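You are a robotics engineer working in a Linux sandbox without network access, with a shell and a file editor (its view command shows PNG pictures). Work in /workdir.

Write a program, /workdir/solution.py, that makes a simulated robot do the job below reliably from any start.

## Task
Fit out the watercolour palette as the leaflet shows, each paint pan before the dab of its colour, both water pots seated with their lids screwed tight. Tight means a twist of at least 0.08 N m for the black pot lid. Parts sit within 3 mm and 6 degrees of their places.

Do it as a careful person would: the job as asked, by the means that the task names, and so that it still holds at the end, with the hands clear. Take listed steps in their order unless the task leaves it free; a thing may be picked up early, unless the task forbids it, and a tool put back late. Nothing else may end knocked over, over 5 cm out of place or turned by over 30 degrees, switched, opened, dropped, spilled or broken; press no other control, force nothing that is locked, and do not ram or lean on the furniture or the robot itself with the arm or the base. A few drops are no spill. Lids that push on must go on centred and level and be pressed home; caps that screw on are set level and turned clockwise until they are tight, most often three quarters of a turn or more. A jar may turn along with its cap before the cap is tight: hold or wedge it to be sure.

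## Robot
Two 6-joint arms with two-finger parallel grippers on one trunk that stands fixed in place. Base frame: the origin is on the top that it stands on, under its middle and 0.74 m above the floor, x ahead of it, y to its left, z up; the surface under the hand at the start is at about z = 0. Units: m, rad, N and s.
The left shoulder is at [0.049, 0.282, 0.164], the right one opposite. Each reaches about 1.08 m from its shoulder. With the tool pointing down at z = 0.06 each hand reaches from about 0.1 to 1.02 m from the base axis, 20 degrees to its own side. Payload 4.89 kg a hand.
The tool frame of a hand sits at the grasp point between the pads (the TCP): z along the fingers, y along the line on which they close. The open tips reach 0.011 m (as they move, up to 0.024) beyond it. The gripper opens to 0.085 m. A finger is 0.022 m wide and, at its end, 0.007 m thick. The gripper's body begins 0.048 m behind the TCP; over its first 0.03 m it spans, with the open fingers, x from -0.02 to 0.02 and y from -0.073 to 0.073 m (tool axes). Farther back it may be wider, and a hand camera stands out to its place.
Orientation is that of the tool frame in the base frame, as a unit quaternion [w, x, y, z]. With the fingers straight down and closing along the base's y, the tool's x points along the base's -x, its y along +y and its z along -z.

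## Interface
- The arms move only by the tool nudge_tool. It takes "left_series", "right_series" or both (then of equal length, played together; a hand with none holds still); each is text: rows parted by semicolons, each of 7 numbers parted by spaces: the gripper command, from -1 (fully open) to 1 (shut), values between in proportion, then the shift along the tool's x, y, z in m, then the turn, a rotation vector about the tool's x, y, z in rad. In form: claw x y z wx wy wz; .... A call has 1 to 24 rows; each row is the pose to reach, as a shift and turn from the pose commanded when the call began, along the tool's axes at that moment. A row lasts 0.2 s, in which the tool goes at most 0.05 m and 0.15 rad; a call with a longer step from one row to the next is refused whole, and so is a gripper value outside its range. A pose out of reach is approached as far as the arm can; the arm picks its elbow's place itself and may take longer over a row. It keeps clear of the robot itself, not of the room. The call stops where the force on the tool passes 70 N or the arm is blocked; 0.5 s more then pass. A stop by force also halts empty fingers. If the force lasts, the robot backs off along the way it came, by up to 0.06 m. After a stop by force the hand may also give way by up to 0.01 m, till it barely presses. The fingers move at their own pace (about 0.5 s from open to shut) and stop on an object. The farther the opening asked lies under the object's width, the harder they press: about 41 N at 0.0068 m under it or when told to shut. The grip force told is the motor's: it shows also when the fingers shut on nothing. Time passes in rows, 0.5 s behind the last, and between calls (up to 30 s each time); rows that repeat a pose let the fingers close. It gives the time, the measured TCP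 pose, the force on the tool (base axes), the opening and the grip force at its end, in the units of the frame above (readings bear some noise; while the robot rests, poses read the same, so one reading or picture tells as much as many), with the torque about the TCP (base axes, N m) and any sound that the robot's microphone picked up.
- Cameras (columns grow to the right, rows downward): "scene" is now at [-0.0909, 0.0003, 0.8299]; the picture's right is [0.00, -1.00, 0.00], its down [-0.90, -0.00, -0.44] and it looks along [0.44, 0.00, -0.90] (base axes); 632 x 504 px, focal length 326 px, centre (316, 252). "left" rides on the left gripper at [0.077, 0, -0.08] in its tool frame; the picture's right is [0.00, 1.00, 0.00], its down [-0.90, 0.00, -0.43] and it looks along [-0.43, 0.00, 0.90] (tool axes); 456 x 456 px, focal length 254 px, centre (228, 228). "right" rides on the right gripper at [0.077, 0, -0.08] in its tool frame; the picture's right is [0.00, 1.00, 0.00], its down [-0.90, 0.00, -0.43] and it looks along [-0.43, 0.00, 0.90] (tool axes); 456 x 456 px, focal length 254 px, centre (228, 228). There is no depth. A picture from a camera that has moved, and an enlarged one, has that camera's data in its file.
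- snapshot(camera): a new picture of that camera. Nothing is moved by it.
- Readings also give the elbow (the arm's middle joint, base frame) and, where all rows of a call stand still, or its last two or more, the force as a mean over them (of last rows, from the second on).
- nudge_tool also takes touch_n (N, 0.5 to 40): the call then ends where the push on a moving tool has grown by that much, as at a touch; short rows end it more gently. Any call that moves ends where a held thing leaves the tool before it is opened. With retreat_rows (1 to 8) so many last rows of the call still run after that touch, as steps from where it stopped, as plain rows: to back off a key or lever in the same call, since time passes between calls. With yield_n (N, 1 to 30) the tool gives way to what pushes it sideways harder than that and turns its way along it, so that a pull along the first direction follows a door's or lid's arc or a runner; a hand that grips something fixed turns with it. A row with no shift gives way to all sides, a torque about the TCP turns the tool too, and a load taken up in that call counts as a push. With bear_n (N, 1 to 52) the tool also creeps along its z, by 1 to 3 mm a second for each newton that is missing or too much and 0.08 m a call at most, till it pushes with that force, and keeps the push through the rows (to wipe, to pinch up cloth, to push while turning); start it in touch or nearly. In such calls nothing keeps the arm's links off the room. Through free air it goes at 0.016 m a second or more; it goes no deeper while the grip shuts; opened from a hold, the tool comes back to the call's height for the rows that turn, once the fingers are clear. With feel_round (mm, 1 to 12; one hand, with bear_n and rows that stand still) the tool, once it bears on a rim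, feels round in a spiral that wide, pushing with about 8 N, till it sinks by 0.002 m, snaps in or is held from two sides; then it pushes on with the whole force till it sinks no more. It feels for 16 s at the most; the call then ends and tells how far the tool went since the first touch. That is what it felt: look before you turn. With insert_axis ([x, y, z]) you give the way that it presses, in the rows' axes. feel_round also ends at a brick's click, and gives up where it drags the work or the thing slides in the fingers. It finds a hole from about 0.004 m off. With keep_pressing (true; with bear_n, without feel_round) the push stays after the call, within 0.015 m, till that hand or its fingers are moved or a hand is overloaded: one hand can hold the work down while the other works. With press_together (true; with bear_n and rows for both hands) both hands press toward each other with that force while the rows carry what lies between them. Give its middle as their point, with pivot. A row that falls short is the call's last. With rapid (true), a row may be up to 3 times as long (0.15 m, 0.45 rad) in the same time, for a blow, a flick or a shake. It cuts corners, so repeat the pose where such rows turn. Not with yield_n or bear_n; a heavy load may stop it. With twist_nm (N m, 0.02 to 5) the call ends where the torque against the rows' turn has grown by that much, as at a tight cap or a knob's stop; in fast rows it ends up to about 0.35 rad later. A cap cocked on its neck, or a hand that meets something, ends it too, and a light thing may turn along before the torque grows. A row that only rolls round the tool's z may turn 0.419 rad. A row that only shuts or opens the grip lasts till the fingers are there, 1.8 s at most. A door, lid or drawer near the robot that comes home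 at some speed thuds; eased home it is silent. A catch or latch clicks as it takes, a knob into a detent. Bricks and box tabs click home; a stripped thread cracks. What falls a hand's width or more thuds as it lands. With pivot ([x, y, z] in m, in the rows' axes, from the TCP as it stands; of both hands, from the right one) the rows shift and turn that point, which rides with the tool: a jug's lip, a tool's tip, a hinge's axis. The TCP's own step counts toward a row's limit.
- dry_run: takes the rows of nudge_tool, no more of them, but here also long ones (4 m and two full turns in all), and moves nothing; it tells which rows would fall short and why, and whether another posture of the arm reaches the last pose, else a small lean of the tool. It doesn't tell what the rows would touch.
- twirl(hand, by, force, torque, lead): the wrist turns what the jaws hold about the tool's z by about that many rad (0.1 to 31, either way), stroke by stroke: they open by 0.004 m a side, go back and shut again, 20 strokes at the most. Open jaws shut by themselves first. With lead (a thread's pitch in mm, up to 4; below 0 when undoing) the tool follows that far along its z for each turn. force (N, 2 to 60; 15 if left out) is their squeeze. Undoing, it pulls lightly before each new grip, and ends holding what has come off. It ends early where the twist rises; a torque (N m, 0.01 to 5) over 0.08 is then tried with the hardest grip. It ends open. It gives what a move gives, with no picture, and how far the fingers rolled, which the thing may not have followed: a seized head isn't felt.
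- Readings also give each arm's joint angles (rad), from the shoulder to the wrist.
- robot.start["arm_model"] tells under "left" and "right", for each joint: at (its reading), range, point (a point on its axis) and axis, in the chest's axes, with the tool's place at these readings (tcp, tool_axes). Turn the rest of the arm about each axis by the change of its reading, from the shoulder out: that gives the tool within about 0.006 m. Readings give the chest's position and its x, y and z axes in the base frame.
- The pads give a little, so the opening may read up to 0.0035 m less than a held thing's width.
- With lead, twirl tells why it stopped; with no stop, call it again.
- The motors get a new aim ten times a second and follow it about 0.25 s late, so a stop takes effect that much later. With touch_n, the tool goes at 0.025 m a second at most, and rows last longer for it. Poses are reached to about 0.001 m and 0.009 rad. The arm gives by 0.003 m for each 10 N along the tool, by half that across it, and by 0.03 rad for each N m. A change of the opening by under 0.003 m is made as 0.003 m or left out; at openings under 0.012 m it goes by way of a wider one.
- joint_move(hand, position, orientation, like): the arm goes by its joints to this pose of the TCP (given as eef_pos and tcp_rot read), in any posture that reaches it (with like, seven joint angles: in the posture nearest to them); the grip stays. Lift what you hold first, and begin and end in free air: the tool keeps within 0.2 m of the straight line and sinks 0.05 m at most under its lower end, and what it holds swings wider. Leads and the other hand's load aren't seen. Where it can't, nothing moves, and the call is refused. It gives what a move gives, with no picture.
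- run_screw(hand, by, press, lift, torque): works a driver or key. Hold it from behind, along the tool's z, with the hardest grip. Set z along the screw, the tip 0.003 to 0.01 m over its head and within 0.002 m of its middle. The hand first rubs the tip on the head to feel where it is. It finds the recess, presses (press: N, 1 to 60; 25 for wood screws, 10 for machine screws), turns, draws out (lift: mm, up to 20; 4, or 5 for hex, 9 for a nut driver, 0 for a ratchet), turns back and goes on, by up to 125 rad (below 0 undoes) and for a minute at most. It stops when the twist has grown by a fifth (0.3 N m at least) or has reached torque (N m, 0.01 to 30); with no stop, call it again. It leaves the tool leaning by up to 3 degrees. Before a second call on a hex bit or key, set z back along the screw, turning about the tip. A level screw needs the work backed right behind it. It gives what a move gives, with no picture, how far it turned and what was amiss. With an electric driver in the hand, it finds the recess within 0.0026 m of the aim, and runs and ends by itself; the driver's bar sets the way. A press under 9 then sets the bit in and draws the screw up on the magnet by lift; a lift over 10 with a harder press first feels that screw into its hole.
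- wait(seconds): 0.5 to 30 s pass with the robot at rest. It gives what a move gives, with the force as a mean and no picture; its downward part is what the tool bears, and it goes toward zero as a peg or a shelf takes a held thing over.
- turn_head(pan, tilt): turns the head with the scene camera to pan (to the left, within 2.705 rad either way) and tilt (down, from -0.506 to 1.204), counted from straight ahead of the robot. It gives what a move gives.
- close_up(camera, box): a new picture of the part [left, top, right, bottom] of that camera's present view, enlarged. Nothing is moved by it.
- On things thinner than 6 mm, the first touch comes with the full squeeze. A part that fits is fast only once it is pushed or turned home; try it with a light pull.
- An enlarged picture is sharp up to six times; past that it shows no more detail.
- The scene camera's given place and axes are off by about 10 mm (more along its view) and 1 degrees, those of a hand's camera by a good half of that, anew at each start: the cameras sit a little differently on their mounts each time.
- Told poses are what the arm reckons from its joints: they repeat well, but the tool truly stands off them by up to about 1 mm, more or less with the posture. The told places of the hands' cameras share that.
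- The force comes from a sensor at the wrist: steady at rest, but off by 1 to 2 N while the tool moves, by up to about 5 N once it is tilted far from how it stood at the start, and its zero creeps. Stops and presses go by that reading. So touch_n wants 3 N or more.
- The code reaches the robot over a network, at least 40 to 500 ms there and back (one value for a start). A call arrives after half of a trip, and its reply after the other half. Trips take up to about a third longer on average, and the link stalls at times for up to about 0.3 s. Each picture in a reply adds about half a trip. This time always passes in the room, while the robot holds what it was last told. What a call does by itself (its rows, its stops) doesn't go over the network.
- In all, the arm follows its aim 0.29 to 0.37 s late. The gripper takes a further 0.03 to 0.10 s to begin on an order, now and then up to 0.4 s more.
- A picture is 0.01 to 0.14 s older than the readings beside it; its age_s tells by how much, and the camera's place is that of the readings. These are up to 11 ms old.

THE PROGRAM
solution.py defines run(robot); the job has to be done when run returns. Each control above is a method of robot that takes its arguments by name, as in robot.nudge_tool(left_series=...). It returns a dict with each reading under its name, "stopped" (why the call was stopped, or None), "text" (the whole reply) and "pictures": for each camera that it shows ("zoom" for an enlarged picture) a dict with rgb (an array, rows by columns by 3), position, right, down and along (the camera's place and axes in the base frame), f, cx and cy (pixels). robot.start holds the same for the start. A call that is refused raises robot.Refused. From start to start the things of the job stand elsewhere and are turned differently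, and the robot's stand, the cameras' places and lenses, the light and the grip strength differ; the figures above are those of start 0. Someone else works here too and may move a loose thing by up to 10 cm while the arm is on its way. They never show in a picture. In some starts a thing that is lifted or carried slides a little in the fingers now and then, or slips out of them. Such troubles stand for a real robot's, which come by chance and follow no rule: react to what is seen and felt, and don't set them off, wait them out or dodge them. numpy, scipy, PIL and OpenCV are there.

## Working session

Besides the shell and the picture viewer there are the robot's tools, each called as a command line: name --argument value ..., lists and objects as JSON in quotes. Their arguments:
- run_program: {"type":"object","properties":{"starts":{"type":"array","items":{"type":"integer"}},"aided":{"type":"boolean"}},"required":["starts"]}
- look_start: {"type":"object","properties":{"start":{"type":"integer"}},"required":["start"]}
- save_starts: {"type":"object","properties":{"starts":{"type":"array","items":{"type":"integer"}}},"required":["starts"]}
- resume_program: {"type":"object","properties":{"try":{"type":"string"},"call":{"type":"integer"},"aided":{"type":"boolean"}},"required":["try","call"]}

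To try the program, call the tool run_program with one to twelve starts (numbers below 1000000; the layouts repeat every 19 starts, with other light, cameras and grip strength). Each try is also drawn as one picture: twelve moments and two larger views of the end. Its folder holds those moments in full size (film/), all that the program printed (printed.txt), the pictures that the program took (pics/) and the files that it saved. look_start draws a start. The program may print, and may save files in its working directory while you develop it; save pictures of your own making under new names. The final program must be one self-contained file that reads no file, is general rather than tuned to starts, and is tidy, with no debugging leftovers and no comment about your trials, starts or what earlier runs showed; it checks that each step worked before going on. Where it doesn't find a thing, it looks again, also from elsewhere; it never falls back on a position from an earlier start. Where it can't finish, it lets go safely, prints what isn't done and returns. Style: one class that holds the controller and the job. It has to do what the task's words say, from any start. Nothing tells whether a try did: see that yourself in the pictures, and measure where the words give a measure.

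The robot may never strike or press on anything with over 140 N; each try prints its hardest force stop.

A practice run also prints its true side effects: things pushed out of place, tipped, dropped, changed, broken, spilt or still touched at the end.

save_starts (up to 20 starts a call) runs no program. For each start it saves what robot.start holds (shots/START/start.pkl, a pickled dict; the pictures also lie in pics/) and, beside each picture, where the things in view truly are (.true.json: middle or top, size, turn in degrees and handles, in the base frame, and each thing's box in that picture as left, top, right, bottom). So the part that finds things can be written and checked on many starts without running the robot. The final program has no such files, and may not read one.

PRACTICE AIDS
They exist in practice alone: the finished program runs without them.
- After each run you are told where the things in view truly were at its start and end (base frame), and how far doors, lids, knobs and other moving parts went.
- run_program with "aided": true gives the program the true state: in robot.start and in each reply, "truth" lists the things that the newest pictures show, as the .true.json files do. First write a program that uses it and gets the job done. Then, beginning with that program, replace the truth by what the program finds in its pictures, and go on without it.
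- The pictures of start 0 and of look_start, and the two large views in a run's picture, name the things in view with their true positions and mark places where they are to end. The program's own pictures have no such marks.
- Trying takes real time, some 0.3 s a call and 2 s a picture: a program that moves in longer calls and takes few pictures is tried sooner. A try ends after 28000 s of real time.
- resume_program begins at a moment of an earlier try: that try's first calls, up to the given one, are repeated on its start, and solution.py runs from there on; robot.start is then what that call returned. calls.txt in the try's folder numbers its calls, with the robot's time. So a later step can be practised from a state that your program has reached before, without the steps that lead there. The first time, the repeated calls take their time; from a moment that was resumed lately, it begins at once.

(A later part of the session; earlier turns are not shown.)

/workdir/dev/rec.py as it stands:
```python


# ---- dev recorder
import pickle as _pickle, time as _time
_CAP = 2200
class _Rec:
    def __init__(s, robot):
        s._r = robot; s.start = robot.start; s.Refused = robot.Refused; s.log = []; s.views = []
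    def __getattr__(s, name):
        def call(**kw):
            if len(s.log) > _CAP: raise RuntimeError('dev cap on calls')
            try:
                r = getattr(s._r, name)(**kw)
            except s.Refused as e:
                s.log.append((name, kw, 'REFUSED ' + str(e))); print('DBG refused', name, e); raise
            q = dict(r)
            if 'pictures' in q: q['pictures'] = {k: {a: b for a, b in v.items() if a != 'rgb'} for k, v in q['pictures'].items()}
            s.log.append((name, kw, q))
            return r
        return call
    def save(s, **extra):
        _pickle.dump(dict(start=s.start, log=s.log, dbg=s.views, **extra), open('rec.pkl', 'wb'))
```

```bash
cd /workdir; cat src/00_head.py src/10_vision.py
```

```text
"""Fits out the watercolour palette: paint pans, water pots, lids, brushes and dishes.

Every part is found by fitting an edge model of it to the pictures. Grasps and
paths are planned against a height map of what has been found.
"""
import itertools
from functools import partial
from types import SimpleNamespace

import cv2
import numpy as np
from scipy import ndimage
from scipy.optimize import least_squares, linear_sum_assignment
from scipy.spatial.transform import Rotation

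X, Y, Z = np.eye(3)
NONE = np.zeros(3)
DOWN = np.diag([-1.0, 1.0, -1.0])
TURNED_OVER = np.diag([-1.0, 1.0, -1.0, 1.0])
SIDE = {"left": 1, "right": -1}
OTHER = {"left": "right", "right": "left"}

# The robot.
ARM_BASE = np.array([0.06, 0.42, 0.164])
UPPER_ARM, FOREARM, WRIST_OFFSET, WRIST_LINK, HAND_LENGTH = 0.425, 0.392, 0.134, 0.1, 0.242
ELBOW_LIMIT, ROLL_LIMIT = 2.80, 2.88
FULL_OPENING = 0.085
ROW_SHIFT, ROW_TURN, MAX_ROWS = 0.047, 0.143, 24
ROBOT_FEET = [(0.06, 0.42, 0.08, 0.1), (0.06, -0.42, 0.08, 0.1), (-0.01, 0, 0.06, 0.9)]  # x, y, radius, top
MAST = [((0, 0, 0), (-0.09, 0, 0.8), 0.02), ((-0.01, 0, 0), (-0.01, 0, 0.035), 0.045)]  # two ends and a radius
SELF_MARGIN, WALL_MARGIN = 0.035, 0.012
PARKING = {"left": np.array([0.50, 0.40, 0.40]), "right": np.array([0.55, -0.30, 0.42])}
ROOMY_SPOTS = np.array([[0.38, 0.28, 0], [0.42, 0.02, 0]])  # toward which the left hand makes its detours

# The furnishings. The palette's frame lies in the middle of its top face. Walls rise at the table's far and right edges.
TABLE_SIZE, WALL_SIDES = (0.850, 1.238), (X, -Y)
TABLE_SPOTS = [np.array([x, y, 0]) for x in (0.22, 0.48) for y in (0.5, 0.2, -0.2, -0.5)]
PALETTE_SIZE, PALETTE_TOP = (0.296, 0.220), 0.020
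MAT_SIZE, MAT_TOP = (0.300, 0.260), 0.009
LEAFLET_WIDTH, LEAFLET_SLOPE, LEAFLET_LEAN = 0.420, 0.297, 0.55
PAN_PITCH = 0.033
PAN_PLACES = [(-0.128 + PAN_PITCH * column, 0.072 - 0.060 * row) for row in range(2) for column in range(6)]
DAB_OFFSET = 0.026
STRIP_SIZE, STRIP_PLACES = (0.198, 0.014), [(-0.0455, y + DAB_OFFSET, 0) for _, y in PAN_PLACES[::6]]
POT_PLACES = [(0.112, 0.074), (0.112, 0.004)]
DISH_PLACES = [(0.044, -0.072), (0.110, -0.072)]
BRUSH_PLACES = {"red": (-0.068, -0.052), "blue": (-0.068, -0.088)}
REST_OFFSET, REST_FLOOR, REST_TOP = 0.026, 0.008, 0.016

# The parts: their boxes, and how deep they sit in their places.
SIZE = {
    "pan": np.array([0.021, 0.032, 0.015]),
    "pot": np.array([0.036, 0.036, 0.038]),
    "lid": np.array([0.037, 0.037, 0.015]),
    "dish": np.array([0.050, 0.050, 0.018]),
    "brush": np.array([0.145, 0.012, 0.012]),
}
STOCK = {"pan": 12, "pot": 2, "lid": 2, "dish": 2, "brush": 2}
SEAT_DEPTH = {"pan": 0.005, "pot": 0.009, "dish": 0.004, "brush": -REST_FLOOR}
SEAT_SHIFT, SEAT_SLIDE, SEAT_TURN, SEAT_TILT = 0.0023, 0.0017, np.radians(4.5), np.radians(2.8)
POCKETED, ROUND, COMPACT = ("pan", "pot", "dish"), ("lid", "dish"), ("pan", "pot", "lid", "dish")
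POT_BODY = 0.026
FERRULE, HANDLE_OFFSET = 0.044, 0.012  # how far a brush's ferrule lies before its middle, and its handle's middle behind it
PAN_TOP, TALLEST_PART = 0.030, 0.047
PALEST_PAINT = 0.85  # every paint is darker than this share of white in one of its colours

# The lids' thread. The twist is what a lid is tightened to, with a margin over the 0.08 N m asked.
THREAD_PITCH, THREAD_TRAVEL, TIGHT_TWIST = 0.003, 0.0048, 0.13
STROKE, STROKE_ROW, LAST_STEP, LAST_STEPS = 2.4, 0.12, 0.04, 15

# Handling. A grip's depth is how far the finger tips reach past the part's middle.
GRIP_DEPTHS = {"pan": (0.005, 0.0025, 0.0007, -0.001, -0.0025, -0.004), "pot": (0.008, 0.005, 0.002, -0.001, -0.004),
               "lid": (0.0035, 0.0015, -0.001, -0.0035), "dish": (0.003, 0.001, -0.001, -0.004), "brush": (0.009, 0.0065, 0.004, 0.002)}
RIM_HEIGHT = {"pan": 0.0022, "pot": 0.003, "lid": 0.0025, "dish": 0.0008}  # a part that bears this high has missed its pocket
SEATING_PUSH = 8
GRIP_PLAY, SQUEEZE, HOVER = 0.009, 0.012, 0.045
MOST_TRIES, MOST_SETBACKS, ROUNDS = 24, 6, 3

# The leeway of a fit for a thing that stands level: shifts in m, then turns in rad.
LEVEL = (1, 1, 1e-5, 1e-5, 1e-5, 1)

# The height map.
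MAP_CORNER, MAP_CELL, MAP_SHAPE = np.array([-0.2, -0.9]), 0.002, (600, 1000)


def unit(vector):
    return vector / np.maximum(np.linalg.norm(vector, axis=-1, keepdims=True), 1e-12)


def turn(vector):
    return Rotation.from_rotvec(vector).as_matrix()


def turn_vector(matrix):
    return Rotation.from_matrix(matrix).as_rotvec()


def spins(degrees, step):
    """Rotations about z in even steps."""
    return [turn(angle * Z) for angle in np.radians(range(0, degrees, step))]


def wrap(angle):
    return (angle + np.pi) % (2 * np.pi) - np.pi


def angle_between(first, second):
    return np.arccos(np.clip(np.dot(first, second), -1, 1))


def swing(start, end):
    """The shortest rotation vector that takes one unit vector to another."""
    return unit(np.cross(start, end)) * angle_between(start, end)


def frame(position, rotation=np.eye(3)):
    pose = np.eye(4)
    pose[:3, :3], pose[:3, 3] = rotation, position
    return pose


def inverse(pose):
    return frame(-pose[:3, :3].T @ pose[:3, 3], pose[:3, :3].T)


def shifted(pose, shift):
    return frame(pose[:3, 3] + shift, pose[:3, :3])


def carry(pose, points):
    return np.asarray(points) @ pose[:3, :3].T + pose[:3, 3]


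def gap(pose, other):
    """The distance and the angle between two poses."""
    return np.linalg.norm((pose - other)[:3, 3]), np.linalg.norm(turn_vector(pose[:3, :3].T @ other[:3, :3]))


def rod_distances(points, starts, spans):
    """For each of many cases, the distances from some points to some straight lines between two ends."""
    lengths = (spans ** 2).sum(2)[:, None] + 1e-9
    along = points @ spans.transpose(0, 2, 1) - (starts * spans).sum(2)[:, None]
    direct = (points ** 2).sum(2)[..., None] - 2 * points @ starts.transpose(0, 2, 1) + (starts ** 2).sum(2)[:, None]
    share = np.clip(along / lengths, 0, 1)
    return np.sqrt(np.maximum(direct - share * (2 * along - share * lengths), 0))


def grid(*axes):
    return np.stack(np.meshgrid(*axes, indexing="ij"), -1).reshape(-1, len(axes))


def span(half, step):
    """Evenly spaced values from -half to half."""
    return np.linspace(-half, half, 2 * int(round(half / step)) + 1)


def sample(image, pixels):
    """Bilinear samples of an image at a two-dimensional array of pixels; zero outside it."""
    return cv2.remap(image, np.ascontiguousarray(pixels, np.float32), None, cv2.INTER_LINEAR)


# An edge model is an array with one row for each point on an edge: its place, the
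# edge's direction, the normals of the two faces that meet there, the direction of its
# brighter side where that is known, and a radius. With a radius, the point lies on the
# axis of something round and stands for its outline.

def edge_line(start, end, step, face=NONE, other_face=NONE, bright=NONE):
    start, end = np.array(start, float), np.array(end, float)
    count = max(2, round(np.linalg.norm(end - start) / step))
    points = start + np.outer((np.arange(count) + 0.5) / count, end - start)
    return np.c_[points, np.tile(np.r_[unit(end - start), face, other_face, bright, 0], (count, 1))]


def edge_rectangle(middle, size, step, face=Z, wall=0, bright=0):
    """A level rectangle. Wall and bright count outward; a wall of 0 is a flat mark."""
    edges = []
    for out, along in ((X, Y), (-X, Y), (Y, X), (-Y, X)):
        centre, half = np.array(middle) + out * np.r_[size, 0] / 2, along * np.r_[size, 0] / 2
        edges.append(edge_line(centre - half, centre + half, step, face, wall * out if wall else face, bright * out))
    return np.vstack(edges)


def edge_oval(middle, radii, count, face=Z, wall=0, bright=0):
    angles = (np.arange(count) + 0.5) * 2 * np.pi / count
    radii = np.r_[np.broadcast_to(radii, 2), 0]
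    out = np.c_[np.cos(angles), np.sin(angles), np.zeros(count)]
    faces = np.tile(face, (count, 1))
    return np.c_[middle + out * radii, unit(np.cross(Z, out) * radii), faces,
                 wall * out if wall else faces, bright * out, np.zeros(count)]


def edge_box(size, bottom, top, step):
    edges = [edge_rectangle(top * Z, size, step, Z, 1, -1), edge_rectangle(bottom * Z, size, step, -Z, 1)]
    for x, y in grid([-1, 1], [-1, 1]):
        corner = np.array([x * size[0], y * size[1], 0]) / 2
        edges.append(edge_line(corner + bottom * Z, corner + top * Z, step, x * X, y * Y))
    return np.vstack(edges)


def edge_round(heights, radii, step):
    """The two outlines of a shape that is round about z."""
    edges = np.vstack([edge_line(heights[0] * Z, heights[-1] * Z, step), edge_line(heights[-1] * Z, heights[0] * Z, step)])
    edges[:, 15] = np.interp(edges[:, 2], heights, radii)
    return edges


def posed(model, pose):
    edges = model.copy()
    edges[:, :15] = (model[:, :15].reshape(-1, 3) @ pose[:3, :3].T).reshape(-1, 15)
    edges[:, :3] += pose[:3, 3]
    return edges


def edge_models():
    palette = [edge_rectangle(NONE, PALETTE_SIZE, 0.006, Z, 1)]
    palette += [edge_rectangle(place, STRIP_SIZE, 0.005, bright=-1) for place in STRIP_PLACES]
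    dabs = [edge_oval((x, y + DAB_OFFSET, 0), (0.01233, 0.0053), 14, bright=1) for x, y in PAN_PLACES]
    pockets = [edge_rectangle((x, y, 0), (0.0237, 0.0347), 0.006, bright=1) for x, y in PAN_PLACES]
    pockets += [edge_rectangle((x, y, 0), (0.039, 0.039), 0.004, bright=1) for x, y in POT_PLACES]
    pockets += [edge_oval((x, y, 0), 0.0264, 40, bright=1) for x, y in DISH_PLACES]
    sheet = edge_rectangle(LEAFLET_SLOPE / 2 * X, (LEAFLET_SLOPE, LEAFLET_WIDTH), 0.008)

    pan = [edge_box(SIZE["pan"][:2], -0.0075, 0.0075, 0.0025),
           edge_rectangle(0.0075 * Z, SIZE["pan"][:2] - 0.002, 0.002, bright=1)]
    pot = [edge_box(SIZE["pot"][:2], -0.019, POT_BODY - 0.019, 0.004), edge_round((0.011, 0.019), (0.015, 0.015), 0.003),
           edge_oval(0.019 * Z, 0.015, 36, bright=-1), edge_oval(0.019 * Z, 0.0124, 36, bright=1)]
    dish = [edge_oval(0.0083 * Z, 0.0249, 60, Z, 1, -1), edge_oval(0.009 * Z, 0.0223, 60, bright=1),
            edge_oval(-0.007 * Z, 0.025, 50, -Z, 1), edge_round((-0.007, 0.008), (0.025, 0.025), 0.003)]
    lid = [edge_oval(0.0079 * Z, 0.0178, 60, Z, 1), edge_oval(-0.0069 * Z, 0.0186, 44, -Z, 1),
           edge_oval(-0.0073 * Z, 0.0154, 30, -Z), edge_round((-0.0075, 0.0065), (0.0189, 0.0189), 0.003)]
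    brush = [edge_round((-0.0725, -0.0425, 0.034), (0.0025, 0.006, 0.006), 0.002),
             edge_oval(0.034 * Z, 0.006, 40, NONE, 1), edge_oval(0.0545 * Z, 0.0031, 20, NONE, 1),
             edge_oval(-0.0725 * Z, 0.0025, 16, NONE, 1)]
    return {
        "board": np.vstack(palette),
        "palette": np.vstack(palette + dabs),
        "pockets": np.vstack(palette + dabs + pockets),
        "mat": edge_rectangle(NONE, MAT_SIZE, 0.008, Z, 1, -1),
        "table": edge_rectangle(NONE, TABLE_SIZE, 0.02),
        "leaflet": posed(sheet, frame(0.005 * Z, turn((LEAFLET_LEAN - np.pi / 2) * Y))),
        "pan": np.vstack(pan),
        "pot": np.vstack(pot),
        "dish": np.vstack(dish),
        "lid": np.vstack(lid),
        "brush": posed(np.vstack(brush), frame(NONE, turn(np.pi / 2 * Y))),
    }


class PaletteJob:
    """The controller of both arms and the job that it does with them."""

    def __init__(self, robot):
        self.robot = robot
        self.reading = dict(robot.start)
        self.models = edge_models()
        self.aim = {hand: self.measured(hand) for hand in SIDE}
        self.opening = {hand: FULL_OPENING for hand in SIDE}
        self.mount = {hand: inverse(self.told_camera(robot.start["pictures"][hand])) @ self.aim[hand] for hand in SIDE}
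        self.correction = {camera: np.eye(4) for camera in ("left", "right", "scene")}
        self.head_camera = self.told_camera(robot.start["pictures"]["scene"])
        self.palette = self.leaflet = None
        self.mats = {}
        self.walls = []
        self.cradles = []
        self.parts = []
        self.slots = []
        self.stock = dict(STOCK)
        self.load = None
        self.failures = []
        self.phantoms = []
        self.surveyed = []
        self.parked = {hand: True for hand in SIDE}
        self.grips = {kind: self.possible_grips(kind) for kind in SIZE}

    # ----------------------------------------------------------------- pictures

    @staticmethod
    def told_camera(picture):
        axes = np.array([picture["right"], picture["down"], picture["along"]]).T
        return frame(picture["position"], Rotation.from_matrix(axes).as_matrix())

    @staticmethod
    def project(view, points):
        local = (points - view.pose[:3, 3]) @ view.pose[:3, :3]
        return local[..., :2] / np.maximum(local[..., 2:], 1e-3) * view.focal + view.centre

    @staticmethod
    def joined(images, axis):
        """Joins images, evening out their exposures."""
        gains = [1.0]
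        for before, after in zip(images, images[1:]):
            gains.append(gains[-1] * np.median((before.take(-1, axis) + 1) / (after.take(0, axis) + 1)))
        return np.concatenate([image * np.float32(gain / np.mean(gains)) for image, gain in zip(images, gains)], axis)

    def make_view(self, camera, pictures):
        """One view from rows of pictures that adjoin each other."""
        first = pictures[0][0]
        rows = [self.joined([picture["rgb"].astype(np.float32) for picture in row], 1) for row in pictures]
        rgb = self.joined(rows, 0)
        told = self.told_camera(first)
        view = SimpleNamespace(
            camera=camera, told=told, pose=told @ self.correction[camera], focal=first["f"],
            centre=np.array([first["cx"], first["cy"]]) - 0.5, fields={},
            image=cv2.GaussianBlur(rgb, (0, 0), 0.7), clear=np.ones(rgb.shape[:2], np.float32))
        if camera != "scene":
            view.tool = told @ self.mount[camera]
            view.opening = self.reading[f"{camera}_gripper_width"]
        return view

    def photo(self, camera, points=None, tiles=1):
        """A picture of the whole view, or an enlarged one (tiles by tiles) of the given points."""
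        if points is None:
            reply = self.robot.snapshot(camera=camera)
            return self.make_view(camera, [[reply["pictures"][camera]]])
        whole = self.robot.start["pictures"][camera]
        told = self.head_camera if camera == "scene" else self.aim[camera] @ inverse(self.mount[camera])
        lens = SimpleNamespace(pose=told @ self.correction[camera], focal=whole["f"], centre=(whole["cx"], whole["cy"]))
        full = np.array(whole["rgb"].shape[1::-1])
        pixels = np.clip(self.project(lens, points), 0, full)
        share = np.clip((np.ptp(pixels, axis=0) / full).max() / tiles, 1 / 6, 1 / tiles)
        size = (full * share).astype(int)
        corner = np.clip((pixels.min(0) + pixels.max(0) - size * tiles) / 2, 0, full - size * tiles).astype(int)
        boxes = [[np.r_[corner + size * (i, j), corner + size * (i + 1, j + 1)].tolist() for i in range(tiles)] for j in range(tiles)]
        return self.make_view(camera, [[self.robot.close_up(camera=camera, box=box)["pictures"]["zoom"] for box in row] for row in boxes])

    def hide(self, view, points):
        """Marks the outline of a solid that stands in the way as not to be looked at."""
        hull = cv2.convexHull(np.clip(self.project(view, points), -2e4, 2e4).astype(np.int32))
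        cv2.fillConvexPoly(view.clear, hull, 0)

    def hide_fingers(self, view):
        half, tip = view.opening / 2, self.tip_length(view.opening)
        for side in (-1, 1):
            pad = grid([-0.012, 0.012], [half - 0.001, half + 0.009], [tip + 0.001, tip - 0.035])
            links = np.vstack([grid([-0.015, 0.015], [half - 0.001, half + 0.016], [tip - 0.03]),
                               grid([-0.02, 0.02], [half - 0.003, half + 0.036], [tip - 0.05]),
                               grid([-0.02, 0.02], [0.008, 0.075], [-0.06])])
            for solid in (pad, links):
                self.hide(view, carry(view.tool, solid * (1, side, 1)))
        self.hide(view, carry(view.tool, grid([-0.022, 0.022], [-0.07, 0.07], [-0.053, -0.07])))
        return view

    # -------------------------------------------------------------- edge models

    def edges_in_sight(self, view, edges):
        """The edges that face the camera, with their pixels and their directions in the picture."""
        rays = unit(view.pose[:3, 3] - edges[:, :3])
        facing = np.maximum((rays * edges[:, 6:9]).sum(1), (rays * edges[:, 9:12]).sum(1))
        endwise = np.abs((rays * edges[:, 3:6]).sum(1))
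        keep = ((facing > 0.12) | (edges[:, 15] > 0)) & (endwise < 0.97)
        edges = edges[keep]
        edges[:, :3] += unit(np.cross(edges[:, 3:6], rays[keep])) * edges[:, 15:]
        pixels = self.project(view, edges[:, :3])
        return edges, pixels, unit(self.project(view, edges[:, :3] + 1e-3 * edges[:, 3:6]) - pixels)

    def match(self, view, model, pose, reach):
        """Looks across each model edge for the picture's edge within reach.

        Returns the model's points, the normals of the planes through the camera and
        the edges found, and how distinct these edges are, from 0 to 1.
        """
        edges, pixels, along = self.edges_in_sight(view, posed(model, pose))
        if len(edges):
            seen = sample(view.clear, pixels[None])[0] > 0.99
            edges, pixels, along = edges[seen], pixels[seen], along[seen]
        if not len(edges):
            return np.zeros((0, 3)), np.zeros((0, 3)), np.zeros(0)
        across = np.c_[-along[:, 1], along[:, 0]]
        scale = view.focal / np.linalg.norm(edges[:, :3] - view.pose[:3, 3], axis=1)
        radius = np.maximum(reach * scale, 1.0)
        offsets = span(np.ceil(radius.max()) + 2, 0.5)
        ruler = pixels[:, None] + across[:, None] * offsets[:, None]
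        sideways = (along * np.clip(0.0004 * scale, 0.8, 3)[:, None])[:, None]
        profile = sum(sample(view.image, ruler + k * sideways) for k in (-1, 0, 1)) / 3
        usable = sample(view.clear, ruler) > 0.99
        change = profile[:, 4:] - profile[:, :-4]
        steepness = np.linalg.norm(change, axis=2)
        contrast = steepness / (profile[:, 2:-2].mean(2) + 25) * (usable[:, 4:] & usable[:, :-4])

        brighter = np.sign(((self.project(view, edges[:, :3] + 1e-3 * edges[:, 12:15]) - pixels) * across).sum(1).round(6))
        brighter[edges[:, 8] < 0.5] = 0
        contrast[brighter[:, None] * change.sum(2) < 0] = 0

        offsets, contrast = offsets[3:-3], contrast[:, 1:-1]
        peak = (steepness[:, 1:-1] >= steepness[:, :-2]) & (steepness[:, 1:-1] > steepness[:, 2:])
        nearness = np.exp(-(offsets / radius[:, None]) ** 2) * (np.abs(offsets) <= radius[:, None] + 0.25)
        distinct = peak * contrast ** 2 / (contrast ** 2 + 0.07 ** 2)
        rows, best = np.arange(len(edges)), (distinct * contrast ** 0.25 * nearness).argmax(1)
        before, at, after = (steepness[rows, best + k] for k in range(3))
        found = offsets[best] + np.clip(0.25 * (before - after) / np.minimum(before - 2 * at + after, -1e-6), -0.25, 0.25)
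        rays = np.c_[(pixels + across * found[:, None] - view.centre) / view.focal, np.ones(len(edges))]
        planes = unit(np.cross(rays, np.c_[along, np.zeros(len(edges))])) @ view.pose[:3, :3].T
        return edges[:, :3], planes, distinct[rows, best] * (nearness[rows, best] > 0)

    def fit(self, model, pose, views, reaches, leeway, axes=np.eye(3)):
        """Draws a model onto the edges in the views.

        Leeway tells how far it may be expected to shift along and turn about the axes.
        """
        start, stiffness = pose, (0.0005 / np.array(leeway, float)) ** 2
        for reach in reaches:
            matches = [self.match(view, model, pose, reach) for view in views]
            points, planes, weights = (np.concatenate(part) for part in zip(*matches))
            levels = np.concatenate([found[1] @ view.pose[:3, 3] for view, found in zip(views, matches)])
            local = carry(inverse(pose), points)
            for _ in range(3):
                arms = local @ pose[:3, :3].T
                misses = ((arms + pose[:3, 3]) * planes).sum(1) - levels
                slopes = np.c_[planes @ axes, np.cross(arms, planes) @ axes]
                weighted = slopes.T * weights / (1 + (misses / (0.35 * reach)) ** 2)
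                strayed = np.r_[(pose[:3, 3] - start[:3, 3]) @ axes, turn_vector(pose[:3, :3] @ start[:3, :3].T) @ axes]
                step = -np.linalg.solve(weighted @ slopes + np.diag(stiffness), weighted @ misses + stiffness * strayed)
                pose = frame(pose[:3, 3] + axes @ step[:3], turn(axes @ step[3:]) @ pose[:3, :3])
        return pose

    def support(self, model, pose, views, reach=0.0006):
        """For each model point in sight, how well the pictures bear it out, from 0 to 1."""
        return np.concatenate([self.match(view, model, pose, reach)[2] for view in views])

    def agreement(self, model, pose, views, reach=0.0006):
        support = self.support(model, pose, views, reach)
        return support.sum() / max(len(support), 25)

    @staticmethod
    def edge_field(view, blur):
        """The edges of a picture as vectors at twice their angle, spread by some pixels."""
        blur = round(2 * blur + 0.5) / 2
        if blur not in view.fields:
            level = view.image.mean(2, keepdims=True) + 25
            dx, dy = (cv2.Sobel(view.image, -1, k, 1 - k, scale=0.25) / level for k in (1, 0))
            xx, yy, xy = (dx * dx).sum(2), (dy * dy).sum(2), (dx * dy).sum(2)
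            field = np.dstack([xx - yy, 2 * xy]) * (view.clear / (xx + yy + 0.12 ** 2))[..., None]
            view.fields[blur] = cv2.GaussianBlur(field, (0, 0), blur)
        return view.fields[blur]

    def search(self, model, poses, shifts, views, blur):
        """Tries a model at each of the poses with each of the shifts.

        Returns the poses with their best shifts, the best of them first.
        """
        found = []
        for pose in poses:
            edges, total, count = posed(model, pose), np.zeros(len(shifts)), 1
            for view in views:
                seen, _, along = self.edges_in_sight(view, edges)
                if len(seen):
                    field = self.edge_field(view, blur * view.focal / np.linalg.norm(pose[:3, 3] - view.pose[:3, 3]))
                    axes = view.pose[:3, :3].astype(np.float32)
                    local = (shifts.astype(np.float32) @ axes)[:, None] + (seen[:, :3] - view.pose[:3, 3]).astype(np.float32) @ axes
                    pixels = local[..., :2] * (view.focal / local[..., 2:]) + view.centre.astype(np.float32)
                    wanted = np.c_[along[:, 1] ** 2 - along[:, 0] ** 2, -2 * along[:, 0] * along[:, 1]]
                    total += sample(field, pixels).reshape(len(shifts), -1) @ wanted.ravel().astype(np.float32)
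                    count += len(seen)
            found.append((total.max() / np.sqrt(count), shifted(pose, shifts[total.argmax()])))
        return [pose for _, pose in sorted(found, key=lambda entry: -entry[0])]

    def find_flat(self, name, middle, extent, yaws, views, pitch=0.05):
        """Where a thing may stand level on the table within an extent around the middle.

        Returns a pose with its score for each square of a grid, the best first.
        """
        model, guesses = self.models[name], [frame(middle, turn(yaw * Z)) for yaw in yaws]
        shifts = grid(span(0.48 * pitch, 0.008), span(0.48 * pitch, 0.008), [0])
        rough = [self.search(model[::3], guesses, square + shifts, views, 0.005)[0]
                 for square in grid(span(extent[0], pitch), span(extent[1], pitch), [0])]
        poses = [self.fit(model, pose, views, (0.012, 0.008, 0.005, 0.003), LEVEL) for pose in rough]
        return sorted(((pose, self.agreement(model, pose, views, 0.002)) for pose in poses), key=lambda entry: -entry[1])

    def without(self, views, parts):
        """Copies of the views in which the parts are hidden."""
        views = [SimpleNamespace(**{**vars(view), "clear": view.clear.copy(), "fields": {}}) for view in views]
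        for view, part in itertools.product(views, parts):
            self.hide(view, carry(part.pose, self.outline(part.kind) * (1 + 0.003 / SIZE[part.kind])))
        return views
```

```bash
cd /workdir; cat dev/off.py; cat dev/seq.py; cat dev/build.sh; ls dev; ls runs/036_start1029; ls runs/036_start1029/pics | head -20; head -c 1500 runs/036_start1029/printed.txt; sed -n 110,170p runs/036_start1029/calls.txt | cut -c1-200
```

```text
"""offline helpers: build the class from src, load recorded runs"""
import glob, json, pickle, os, sys, time
import numpy as np, cv2
from PIL import Image
np.set_printoptions(suppress=True, precision=4, linewidth=200)
_src = ''.join(open(f).read() for f in sorted(glob.glob('/workdir/src/*.py')))
open('/tmp/sol_off.py','w').write(_src)
exec(compile(_src, '/tmp/sol_off.py', 'exec'), globals())
class Fake:
    class Refused(Exception): pass
    def __init__(s, start): s.start = start
def load(run):
    d = pickle.load(open(f'{run}/rec.pkl','rb'))
    job = PaletteJob(Fake(d['start']))
    return d, job
def pic(path):
    j = json.load(open(path.replace('.png','.json')))
    j['rgb'] = np.array(Image.open(path).convert('RGB'))
    return j
def draw(job, view, items, scale=1):
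    im = np.clip(view.image,0,255).astype(np.uint8).copy()
    if scale != 1: im = cv2.resize(im, None, fx=scale, fy=scale, interpolation=cv2.INTER_CUBIC)
    for model, pose, col in items:
        e, px, al = job.edges_in_sight(view, posed(model, pose))
        for p in px: cv2.circle(im, tuple(((p+0.5)*scale-0.5).round().astype(int).tolist()), 1, col, -1)
    return im
def show(im, path='/tmp/v.png'):
    Image.fromarray(im).save(path)
RUNS = {s: (glob.glob(f'/workdir/runs/010_start{s}') or glob.glob(f'/workdir/runs/009_start{s}') or glob.glob(f'/workdir/runs/008_start{s}'))[0] for s in range(19)}
def truth_of(d):
    out = []
    for r in [d['start']] + [r for _,_,r in d['log'] if isinstance(r, dict)]:
        for t in r.get('truth', []):
            if ('board' in t['name'] or 'leaflet' in t['name']): continue
            if not any(o['name']==t['name'] and np.linalg.norm(np.subtract(o['centre'], t['centre']))<0.01 for o in out): out.append(t)
    return out
def survey(s):
    d, job = load(RUNS[s])
    job.palette, job.mats, job.leaflet, job.correction = d['palette'], d['mats'], d['leaflet'], d['correction']
    views = {}
    for hand in SIDE:
        views[hand] = []
        for v in d['views'][hand]:
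            v = dict(v); im = cv2.imdecode(v.pop('rgb'), 1).astype(np.float32)
            n = im.shape[0]//2
            def jj(a, b, ax):
                g = np.median((a.take(-3, ax)+1)/(b.take(2, ax)+1)); m=(1+g)/2
                return np.concatenate([a/m, b*g/m], ax).astype(np.float32)
            im = jj(jj(im[:n,:n], im[:n,n:], 1), jj(im[n:,:n], im[n:,n:], 1), 0)
            view = SimpleNamespace(**v, image=im, fields={}, clear=np.ones(im.shape[:2], np.float32))
            views[hand].append(job.hide_fingers(view))
    return job, views, truth_of(d)
def dbg_views(run):
    d, job = load(run); out=[]
    for v in d['dbg']:
        v = dict(v); im = cv2.imdecode(v.pop('rgb'), 1).astype(np.float32); cl = cv2.imdecode(v.pop('clear'), 0).astype(np.float32)
        out.append(SimpleNamespace(**v, image=im, clear=cl, fields={}))
    for k in ('mats','palette','leaflet','correction'): setattr(job, k, d.get(k))
    return d, job, out
def sheet(ims, cols, size=456):
    ims=[cv2.resize(im,(size,size),interpolation=cv2.INTER_AREA) for im in ims]
    while len(ims)%cols: ims.append(ims[0]*0)
    show(np.vstack([np.hstack(ims[i:i+cols]) for i in range(0,len(ims),cols)]))
def some_views(run, lo, hi, tag='stock', n=3):
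    d, job = load(run); out=[]
    for v in d['dbg']:
        if lo < v['call'] <= hi and v['tag']==tag and len(out)<n:
            v = dict(v); im = cv2.imdecode(v.pop('rgb'), 1).astype(np.float32); cl = cv2.imdecode(v.pop('clear'), 0).astype(np.float32)
            out.append(SimpleNamespace(**v, image=im, clear=cl, fields={}))
    for k in ('mats','palette','leaflet','correction','cradles'): setattr(job, k, d.get(k))
    return job, out
import glob,sys,os
import numpy as np, cv2
from PIL import Image
run,lo,hi=sys.argv[1],int(sys.argv[2]),int(sys.argv[3])
names=[l.split()[3] for l in open(run+'/calls.txt')]
zooms=sorted(glob.glob(run+'/pics/*_zoom.png'),key=lambda f:int(os.path.basename(f).split('_')[0]))
calls=[i+1 for i,n in enumerate(names) if n=='close_up']; ims=[]
for c,f in zip(calls,zooms):
    if lo<=c<=hi:
        im=cv2.resize(np.array(Image.open(f).convert('RGB')),(170,170),interpolation=cv2.INTER_AREA); cv2.putText(im,str(c),(3,14),0,0.5,(255,255,0),1); ims.append(im)
while len(ims)%11: ims.append(ims[0]*0)
Image.fromarray(np.vstack([np.hstack(ims[i:i+11]) for i in range(0,len(ims),11)])).save('/tmp/v.png')
#!/bin/bash
cd /workdir
if [ "$1" = final ]; then cat src/*.py > solution.py; else cat src/*.py dev/rec.py dev/x2.py $2 > solution.py; fi
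python -c "import py_compile; py_compile.compile('solution.py', doraise=True)" && wc -l solution.py
a1.py
a2.py
a3.py
a4.py
b0.py
b1.py
b2.py
b3.py
b4.py
ba.py
base.py
build.sh
c1.py
c2.py
chk.py
chk2.py
d1.py
dbg.py
e1.py
e2.py
e3.py
ed.py
extra.py
extra2.py
extra3.py
f1.py
fp.py
g1.py
g2.py
h1.py
h2.py
h3.py
h4.py
h5.py
hy.py
hz0.py
hz1.py
hz2.py
hz3.py
inj.py
k1.py
l1.py
l2.py
l3.py
l4.py
l5.py
l6.py
l7.py
m1.py
m2.py
m3.py
mkwalls.py
n1.py
n10.py
n11.py
n12.py
n13.py
n14.py
n14a.py
n2.py
n3.py
n4.py
n5.py
n6.py
n7.py
n8.py
n9.py
off.py
p1.py
p2.py
p3.py
q1.py
q2.py
q3.py
q4.py
rec.py
s1.py
s10.py
s2.py
s3.py
s4.py
s5.py
s6.py
s7.py
s8.py
s9.py
seq.py
show.py
t1.py
t2.py
v.py
vis0.py
w1.py
w2.py
x1.py
x2.py
x3.py
y1.py
z1.py
calls.txt
film
film.png
pics
printed.txt
solution.py
000_left.json
000_left.png
000_right.json
000_right.png
000_scene.json
000_scene.png
005_scene.json
005_scene.png
006_zoom.json
006_zoom.png
013_left.json
013_left.png
017_left.json
017_left.png
022_left.json
022_left.png
027_left.json
027_left.png
034_right.json
034_right.png
The palette is fitted out.
110 140.5 s close_up
111 140.7 s close_up
112 145.9 s dry_run
113 149.5 s nudge_tool
114 150.6 s wait
115 150.9 s close_up
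116 151.2 s dry_run
117 154.2 s nudge_tool
118 155.5 s nudge_tool
119 157.1 s nudge_tool
120 157.3 s dry_run
121 161.7 s nudge_tool
122 162.8 s wait
123 162.9 s close_up
124 163.3 s snapshot
125 163.8 s dry_run
126 165.1 s nudge_tool
127 166.3 s wait
128 166.4 s close_up
129 166.8 s snapshot
130 169.2 s nudge_tool
131 170.3 s wait
132 172.0 s nudge_tool
133 173.8 s nudge_tool
134 174.9 s wait
135 176.7 s nudge_tool
136 178.3 s nudge_tool
137 179.4 s wait
138 179.6 s close_up
139 180.0 s snapshot
140 180.4 s dry_run
141 182.2 s nudge_tool
142 183.3 s wait
143 183.4 s close_up
144 183.8 s dry_run
145 186.8 s nudge_tool
146 188.1 s nudge_tool
147 189.7 s nudge_tool
148 189.9 s dry_run
149 191.6 s nudge_tool
150 192.8 s wait
151 192.9 s close_up
152 193.3 s snapshot
153 193.7 s dry_run
154 195.1 s nudge_tool
155 196.3 s wait
156 196.4 s close_up
157 196.8 s snapshot
158 199.2 s nudge_tool
159 200.3 s wait
160 202.1 s nudge_tool
161 203.8 s nudge_tool
162 205.0 s wait
163 206.8 s nudge_tool
164 208.3 s nudge_tool
165 209.4 s wait
166 209.6 s close_up
167 210.0 s snapshot
168 210.6 s dry_run
169 212.3 s nudge_tool
170 213.4 s wait
```

```bash
cd /workdir; cat dev/rec.py dev/x2.py; cat src/30_setup.py
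```

```text
# ---- dev recorder
import pickle as _pickle, time as _time
_CAP = 2200
class _Rec:
    def __init__(s, robot):
        s._r = robot; s.start = robot.start; s.Refused = robot.Refused; s.log = []; s.views = []
    def __getattr__(s, name):
        def call(**kw):
            if len(s.log) > _CAP: raise RuntimeError('dev cap on calls')
            try:
                r = getattr(s._r, name)(**kw)
            except s.Refused as e:
                s.log.append((name, kw, 'REFUSED ' + str(e))); print('DBG refused', name, e); raise
            q = dict(r)
            if 'pictures' in q: q['pictures'] = {k: {a: b for a, b in v.items() if a != 'rgb'} for k, v in q['pictures'].items()}
            s.log.append((name, kw, q))
            return r
        return call
    def save(s, **extra):
        _pickle.dump(dict(start=s.start, log=s.log, dbg=s.views, **extra), open('rec.pkl', 'wb'))


# ---- dev instrumentation
import functools as _ft, traceback as _tb
np.set_printoptions(suppress=True, precision=2, linewidth=220)
_S = SimpleNamespace(views=[], sup=[], depth=0, cpu=_time.process_time())
def _log(job, text):
    print(f"{job.reading['t']:5.0f} #{len(job.robot.log)} {' ' * _S.depth}{text}", file=_S.file, flush=True)
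def _keep(job, tag, items):
    for view in _S.views:
        im = np.clip(view.image, 0, 255).astype(np.uint8)
        job.robot.views.append(dict(tag=tag, call=view.call, items=items, rgb=cv2.imencode('.png', im)[1], clear=cv2.imencode('.png', view.clear.astype(np.uint8))[1],
                                    **{k: v for k, v in vars(view).items() if k not in ('image', 'fields', 'clear', 'call')}))
    _S.views = []
def _wrap(name):
    def deco(f):
        orig = getattr(PaletteJob, name)
        setattr(PaletteJob, name, lambda self, *a, **k: f(self, _ft.partial(orig, self), *a, **k))
    return deco
def _d(a, b, axes=np.eye(3)):
    return f"d{(a - b)[:3, 3] @ axes * 1000} r{np.degrees(turn_vector(a[:3, :3] @ b[:3, :3].T) @ axes).round(1)}"
def _p(part):
    return f"{part.kind}@{(part.pose[:3, 3] * 1000).round().astype(int)} tilt {np.degrees(angle_between(part.pose[:3, 2], Z)):.0f}"
@_wrap('photo')
def _(job, f, *a, **k):
    v = f(*a, **k); v.call = len(job.robot.log); _S.views.append(v); return v
@_wrap('support')
def _(job, f, *a, **k):
    s = f(*a, **k); _S.sup.append((s.sum() / max(len(s), 25), len(s))); return s
@_wrap('find_palette')
def _(job, f, v):
    r = f(v); _log(job, f"find_palette {r[1]:.2f}"); return r
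@_wrap('calibrate')
def _(job, f, hand):
    r = f(hand); _log(job, f"calibrate {hand} {len(r)}"); _keep(job, 'cal', [('palette', job.palette)]); return r
@_wrap('take_stock')
def _(job, f, views, middle, radius, kinds):
    before = list(job.parts); t = _time.process_time(); f(views, middle, radius, kinds)
    new = [p for p in job.parts if all(p is not q for q in before)]; gone = [q for q in before if all(p is not q for p in job.parts)]
    _log(job, f"STOCK {middle} r{radius:.2f} views {len(views)} cpu {_time.process_time() - t:.0f} gone {[_p(p) for p in gone]} new {len(new)} " +
         str([f'{_p(p)} ag {p.agreement:.2f} ev {p.evidence:.2f}' for p in new if len(new) < 5 or p.agreement < 0.8 or p.pose[2, 2] < 0.97]) + f" missing {job.missing()}")
    _keep(job, 'stock', [(p.kind, p.pose) for p in job.parts])
@_wrap('confirm')
def _(job, f, part, views):
    _S.sup = []; p0 = part.pose; slot = job.slot_of(part); f(part, views)
    if _S.sup and (_S.sup[-1][0] < 0.75 or gap(p0, part.pose)[0] > 0.002): _log(job, f"confirm {_p(part)} {slot and slot.name} ag {_S.sup[-1][0]:.2f} n {_S.sup[-1][1]} {_d(part.pose, p0)}")
@_wrap('fill_slots')
def _(job, f):
    f(); _log(job, f"ROUND tries {[s.tries for s in job.slots]}"); print('tries', [s.tries for s in job.slots])
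@_wrap('plan')
def _(job, f, part, slot):
    t = _time.process_time(); m = f(part, slot)
    lean = lambda T: np.degrees(angle_between(-T[:3, 2], Z))
    _log(job, f"PLAN {slot.name} try {slot.tries} {_p(part)} " + (f"{m.hand} cost {m.cost:.2f} w {m.width} lean {lean(part.pose @ m.grip):.0f}/{lean(m.goal @ m.grip):.0f} " + ('' if m.slot else f'STAGE {m.goal[:3, 3]} tilt {np.degrees(angle_between(m.goal[:3, 2], Z)):.0f}') if m else 'NONE') + (f" cpu {_time.process_time() - t:.1f}" if _time.process_time() - t > 1 else ''))
    return m
@_wrap('look_again')
def _(job, f, hand, part):
    _S.sup = []; p0 = part.pose; r = f(hand, part)
    _log(job, f"  again {'' if r else 'FAILED '}ag {max(s[0] for s in _S.sup):.2f} {_d(part.pose, p0)}"); _keep(job, 'again', [(part.kind, part.pose)]); return r
@_wrap('look_in_hand')
def _(job, f):
    _S.sup = []; g0 = job.load.grip; r = f()
    _log(job, f"  held {'' if r else 'FAILED '}ag {np.array([s[0] for s in _S.sup])} {_d(inverse(job.load.grip), inverse(g0))}")
    _keep(job, 'held', [(job.load.part.kind, _S.views[-1].tool @ inverse(job.load.grip))]); return r
@_wrap('follow_palette')
def _(job, f, hand, views):
    _S.sup = []; p0 = job.palette; r = f(hand, views)
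    _log(job, f"  palette {'' if r else 'FAILED '}ag {np.array([q[0] for q in _S.sup[1:3]])} n {_S.sup[0][1]} {_d(job.palette, p0)}")
    if len(views) == 1: _keep(job, 'palette', [('pockets', job.palette)])
    return r
@_wrap('press_in')
def _(job, f, hand, tool, *a):
    f0 = np.array(job.reading[hand + '_force']); n = len(job.robot.log); r = f(hand, tool, *a)
    _log(job, f"  press {'' if r else 'FAILED '}{_d(job.measured(hand), tool)} F {np.array(job.reading[hand + '_force']) - f0} calls {len(job.robot.log) - n}"); return r
@_wrap('play')
def _(job, f, hand, poses, opening=None, **k):
    p0 = job.measured(hand); t0 = job.reading['t']; r = f(hand, poses, opening, **k)
    if 'insert_axis' in k: _log(job, f"  {'FEEL' if 'feel_round' in k else 'push'} {job.reading['t'] - t0:.1f}s {_d(job.measured(hand), p0)} " + str([l for l in job.reading['text'].split(chr(10)) if 'first touch' in l]))
    if r and 'as much as was asked' not in r and 'it sank' not in r and 'torque grew' not in r: _log(job, f"  STOP {r[:150]}")
    extra = [l for l in job.reading['text'].split('\n') if 'sound' in l or 'heard' in l]
    if extra: _log(job, f"  SOUND {extra}")
    return r
@_wrap('go')
def _(job, f, hand, goal, *a):
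    r = f(hand, goal, *a)
    if not r: _log(job, f"  go FAILED {hand} {goal[:3, 3]} {goal[:3, 2]}")
    return r
@_wrap('pick')
def _(job, f, *a):
    r = f(*a)
    if not r: _log(job, f"  pick FAILED")
    return r
@_wrap('holds')
def _(job, f, hand, width):
    r = f(hand, width)
    if not r: _log(job, f"  holds FAILED {width} {job.reading[hand + '_gripper_width']} at {job.measured(hand)[:3, 3] * 1000}")
    return r
@_wrap('tighten')
def _(job, f, hand, zero):
    n = len(job.robot.log); r = f(hand, zero)
    _log(job, f"  tighten {r} zero {zero} {[q[hand + '_ft_torque'][2] for _, _, q in job.robot.log[n - 1:]]}"); return r
@_wrap('screw')
def _(job, f, lid, slot):
    n = len(job.robot.log); r = f(lid, slot)
    _log(job, f"  screw {'' if r else 'FAILED '}" + str([(round(q['right_eef_pos'][2] * 1000, 1), q['right_force'], q['right_ft_torque'][2]) for _, kw, q in job.robot.log[n:] if 'bear_n' in kw])); return r

def run(robot):
    rec = _Rec(robot)
    if len(rec.start.get('pictures', {})) < 3:
        rec.start = dict(robot.wait(seconds=0.5)); rec.start['pictures'] = {c: robot.snapshot(camera=c)['pictures'][c] for c in ('left', 'right', 'scene')}
    job = PaletteJob(rec); _S.file = open('log.txt', 'w')
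    try:
        job.work()
        job.finish()
    except Exception:
        print(_tb.format_exc())
    finally:
        print('cpu', round(_time.process_time() - _S.cpu))
        rec.save(mats=job.mats, palette=job.palette, leaflet=job.leaflet, correction=job.correction, slots=job.slots, parts=job.parts, cradles=job.cradles)

    # ---------------------------------------------------------- finding the scene

    def clear_the_view(self):
        """Raises both hands over everything on the table and sets them aside."""
        for hand in SIDE:
            start, aside = self.aim[hand], frame(PARKING[hand], DOWN)
            raised = shifted(start, max(0, aside[2, 3] - start[2, 3]) * Z)
            self.parked[hand] = self.play(hand, self.glide(hand, start, raised) + self.glide(hand, raised, aside)) is None

    def overview(self):
        """The scene camera's whole view, and an enlarged one of the work."""
        whole = self.photo("scene")
        self.head_camera = whole.told
        return whole, self.photo("scene", grid([0.1, 0.6], [-0.5, 0.56], [0]))

    def find_palette(self, view):
        """The palette's pose as a view of the scene camera has it, and how well it fits.

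        Its outline and its two strips each look the same when turned half round, so these turns are tried too.
        """
        model, found = self.models["palette"], []
        turns = [np.eye(4)] + [frame(2 * middle, turn(np.pi * Z)) for middle in (NONE, np.mean(STRIP_PLACES, axis=0))]
        boards = self.find_flat("board", np.array([0.32, 0.03, PALETTE_TOP]), (0.2, 0.26), np.radians(range(0, 360, 4)), [view])
        for guess in (board @ half_turn for board, _ in boards[:4] for half_turn in turns):
            ray = unit(guess[:3, 3] - view.pose[:3, 3])
            shifts = grid(span(0.068, 0.004), span(0.068, 0.004), span(0.036, 0.018)) @ np.array([X, Y, ray])
            for pose in self.search(model[::2], [guess @ frame(NONE, turn(yaw * Z)) for yaw in span(0.06, 0.03)], shifts, [view], 0.002)[:3]:
                pose = self.fit(model, pose, [view], (0.005, 0.004, 0.003, 0.002, 0.0015), [1, 1, 0.02, 0.02, 0.02, 1])
                found.append((pose, self.agreement(self.models["pockets"], pose, [view], 0.001)))
            if max(score for _, score in found) > 0.82:
                break
        return max(found, key=lambda entry: entry[1])

    @staticmethod
    def levelled(pose, height):
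        return frame((*pose[:2, 3], height), turn(np.arctan2(pose[1, 0], pose[0, 0]) * Z))

    def look_from(self, hand, eye, target):
        """The tool pose that has the camera at the eye and the target clear of the fingers."""
        rotation = turn(swing(DOWN @ unit(np.array([-0.17, 0, 1])), unit(target - eye))) @ DOWN
        return frame(eye - rotation @ inverse(self.mount[hand])[:3, 3], rotation)

    def sight_palette(self, view):
        """The palette's pose as one view of a hand's camera has it, and how well it fits."""
        model = self.models["palette"]
        guesses = [self.palette @ frame(NONE, turn(yaw * Z)) for yaw in span(0.08, 0.02)]
        best = self.search(model, guesses, grid(span(0.054, 0.003), span(0.054, 0.003), span(0.008, 0.008)), [view], 0.002)[0]
        poses = [self.fit(model, best @ frame(columns * PAN_PITCH * X), [view], (0.005, 0.004, 0.003, 0.002, 0.0015, 0.001),
                          [1, 1, 1, 0.03, 0.03, 1]) for columns in (-1, 0, 1)]
        scores = [self.agreement(model, pose, [view], 0.001) for pose in poses]
        return poses[np.argmax(scores)], max(scores)

    def calibrate(self, hand):
        """Finds how a hand's camera sits on its mount, from views of the palette. Returns these views."""
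        middle, views, sightings = self.palette[:3, 3], [], []
        for yaw, offset, height in ((-1.0, (0.0, 0.06), 0.24), (-0.3, (-0.03, -0.07), 0.16), (0.4, (0.03, 0.07), 0.17),
                                    (1.1, (0.0, -0.06), 0.24), (0.7, (0.0, 0.0), 0.28), (-0.6, (0.0, 0.0), 0.28)):
            rotation = turn(-SIDE[hand] * (yaw + 0.4) * Z) @ DOWN
            if len(views) < 4 and self.go(hand, frame(middle + rotation @ (-0.02 - offset[0], offset[1], -height), rotation), FULL_OPENING):
                self.settle(hand)
                view = self.hide_fingers(self.photo(hand))
                pose, score = self.sight_palette(view)
                if score > 0.8:
                    views.append(view)
                    sightings.append(inverse(view.pose) @ pose)
        if len(views) < 3:
            return []
        correction, palette = self.solve_mount(views, sightings)
        if max(gap(view.told @ correction @ seen, palette)[0] for view, seen in zip(views, sightings)) > 0.004:
            return []
        self.correction[hand], self.palette = correction, palette
        for view, seen in zip(views, sightings):
            view.pose = self.palette @ inverse(seen)
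            self.hide_fingers(view)
        return views

    def solve_mount(self, views, sightings):
        """The camera's correction and the palette's pose that make all sightings of it agree."""
        corners = grid([-0.12, 0.12], [-0.09, 0.09], [0])

        def unpack(values):
            return frame(values[:3], turn(values[3:6])), self.palette @ frame((*values[6:8], 0), turn(values[8] * Z))

        def misses(values):
            correction, palette = unpack(values)
            errors = [carry(view.told @ correction @ seen, corners) - carry(palette, corners) for view, seen in zip(views, sightings)]
            return np.r_[np.ravel(errors) / 0.0005, values[:3] / 0.008, values[3:6] / 0.012]

        return unpack(least_squares(misses, np.zeros(9), x_scale=1e-3, loss="soft_l1", f_scale=2).x)

    def find_furnishings(self, pan, tilt):
        """Finds the palette with its dabs, the leaflet's stand, the two mats and the walls. Returns whether it did."""
        self.clear_the_view()
        self.reading.update(self.robot.turn_head(pan=pan, tilt=tilt))
        whole, view = self.overview()
        seen, score = self.find_palette(view)
        if score < 0.62:
            return False
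        self.palette = self.levelled(seen, PALETTE_TOP)
        self.leaflet, _ = self.find_flat("leaflet", np.array([0.56, 0.04, 0]), (0.15, 0.25), span(0.5, 0.035), [whole])[0]
        self.make_slots(self.calibrate("left"))
        if any(slot.kind == "pan" and not slot.tints for slot in self.slots) or not self.calibrate("right"):
            return False
        self.correction["scene"] = inverse(view.told) @ self.palette @ inverse(seen) @ view.pose
        for picture in (whole, view):
            picture.pose = picture.told @ self.correction["scene"]
        self.leaflet = self.fit(self.models["leaflet"], self.leaflet, [whole], (0.025, 0.015, 0.008, 0.004), LEVEL)
        for hand, side in SIDE.items():
            middle = np.array([0.33, self.palette[1, 3] + side * 0.33, MAT_TOP])
            self.mats[hand], _ = self.find_flat("mat", middle, (0.1, 0.1), span(0.5, 0.035), [view], 0.02)[0]
        table, score = self.find_flat("table", np.array([0.33, 0.03, 0]), (0.1, 0.15), span(0.1, 0.02), [whole])[0]
        self.walls = [SimpleNamespace(outward=table[:3, :3] @ side, level=table[:3, 3] @ table[:3, :3] @ side + half - WALL_MARGIN)
                      for side, half in zip(WALL_SIDES, np.divide(TABLE_SIZE, 2))]
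        return score > 0.25

    def make_slots(self, views):
        """Lists the places on the palette in the leaflet's order, each pan's with the colour of its dab."""
        def add(name, kind, x, y, bottom, tints=None, colour=None, base=None):
            self.slots.append(SimpleNamespace(name=name, kind=kind, place=frame((x, y, bottom + SIZE[kind][2] / 2)),
                                              tints=tints, colour=colour, base=base, loose=kind == "lid", part=None, tries=0, blocked=0))

        self.slots = []
        dab, strip = grid(span(0.006, 0.002), span(0.002, 0.001), [0]), grid([-0.0135, 0.0135], [-0.004, -0.003, 0.003, 0.004], [0])
        for number, (x, y) in enumerate(PAN_PLACES):
            tints = self.tints(views, self.palette @ frame((x, y + DAB_OFFSET, 0)), dab, strip)
            add(f"paint pan {number + 1}", "pan", x, y, -SEAT_DEPTH["pan"], tints=tints)
        for number, (x, y) in enumerate(POT_PLACES):
            add(f"water pot {number + 1}", "pot", x, y, -SEAT_DEPTH["pot"])
        for pot in self.slots[-2:]:
            add(f"lid of {pot.name}", "lid", *pot.place[:2, 3], POT_BODY - SEAT_DEPTH["pot"], base=pot)
        for colour, (x, y) in BRUSH_PLACES.items():
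            add(f"{colour} brush", "brush", x, y, -SEAT_DEPTH["brush"], colour=colour)
        for number, (x, y) in enumerate(DISH_PLACES):
            add(f"mixing dish {number + 1}", "dish", x, y, -SEAT_DEPTH["dish"])

    def move_palette(self, pose):
        """Notes a new pose of the palette, and with it of the parts that sit in it."""
        for slot in self.slots:
            if slot.part:
                slot.part.pose = pose @ inverse(self.palette) @ slot.part.pose
        self.palette = pose

    def follow_palette(self, hand, views):
        """Notes where the views show the palette. Where they miss it, looks for it afresh and returns False."""
        model = self.models["pockets"]
        if len(self.support(model, self.palette, views)) < 45 * len(views):
            return True
        guesses = [self.palette @ frame(NONE, turn(yaw * Z)) for yaw in span(0.06, 0.02)]
        guesses = [self.palette, self.search(model, guesses, grid(span(0.014, 0.002), span(0.014, 0.002), [0]), views, 0.0012)[0]]
        leeway = [0.005, 0.005, 0.0005, 0.002, 0.002, 0.01]
        poses = [self.fit(model, guess, views, (0.003, 0.002, 0.0015, 0.001, 0.0007), leeway) for guess in guesses]
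        scores = np.array([self.agreement(model, pose, views, 0.0007) for pose in poses])
        if scores.max() > 0.55:
            self.move_palette(self.levelled(poses[np.argmax(scores - (0, 0.08))], PALETTE_TOP))
            return True
        self.park(hand)
        pose, score = self.find_palette(self.without(self.overview()[1:], self.others(self.load and self.load.part))[0])
        if score > 0.4:
            self.move_palette(self.levelled(pose, PALETTE_TOP))
        return False
```

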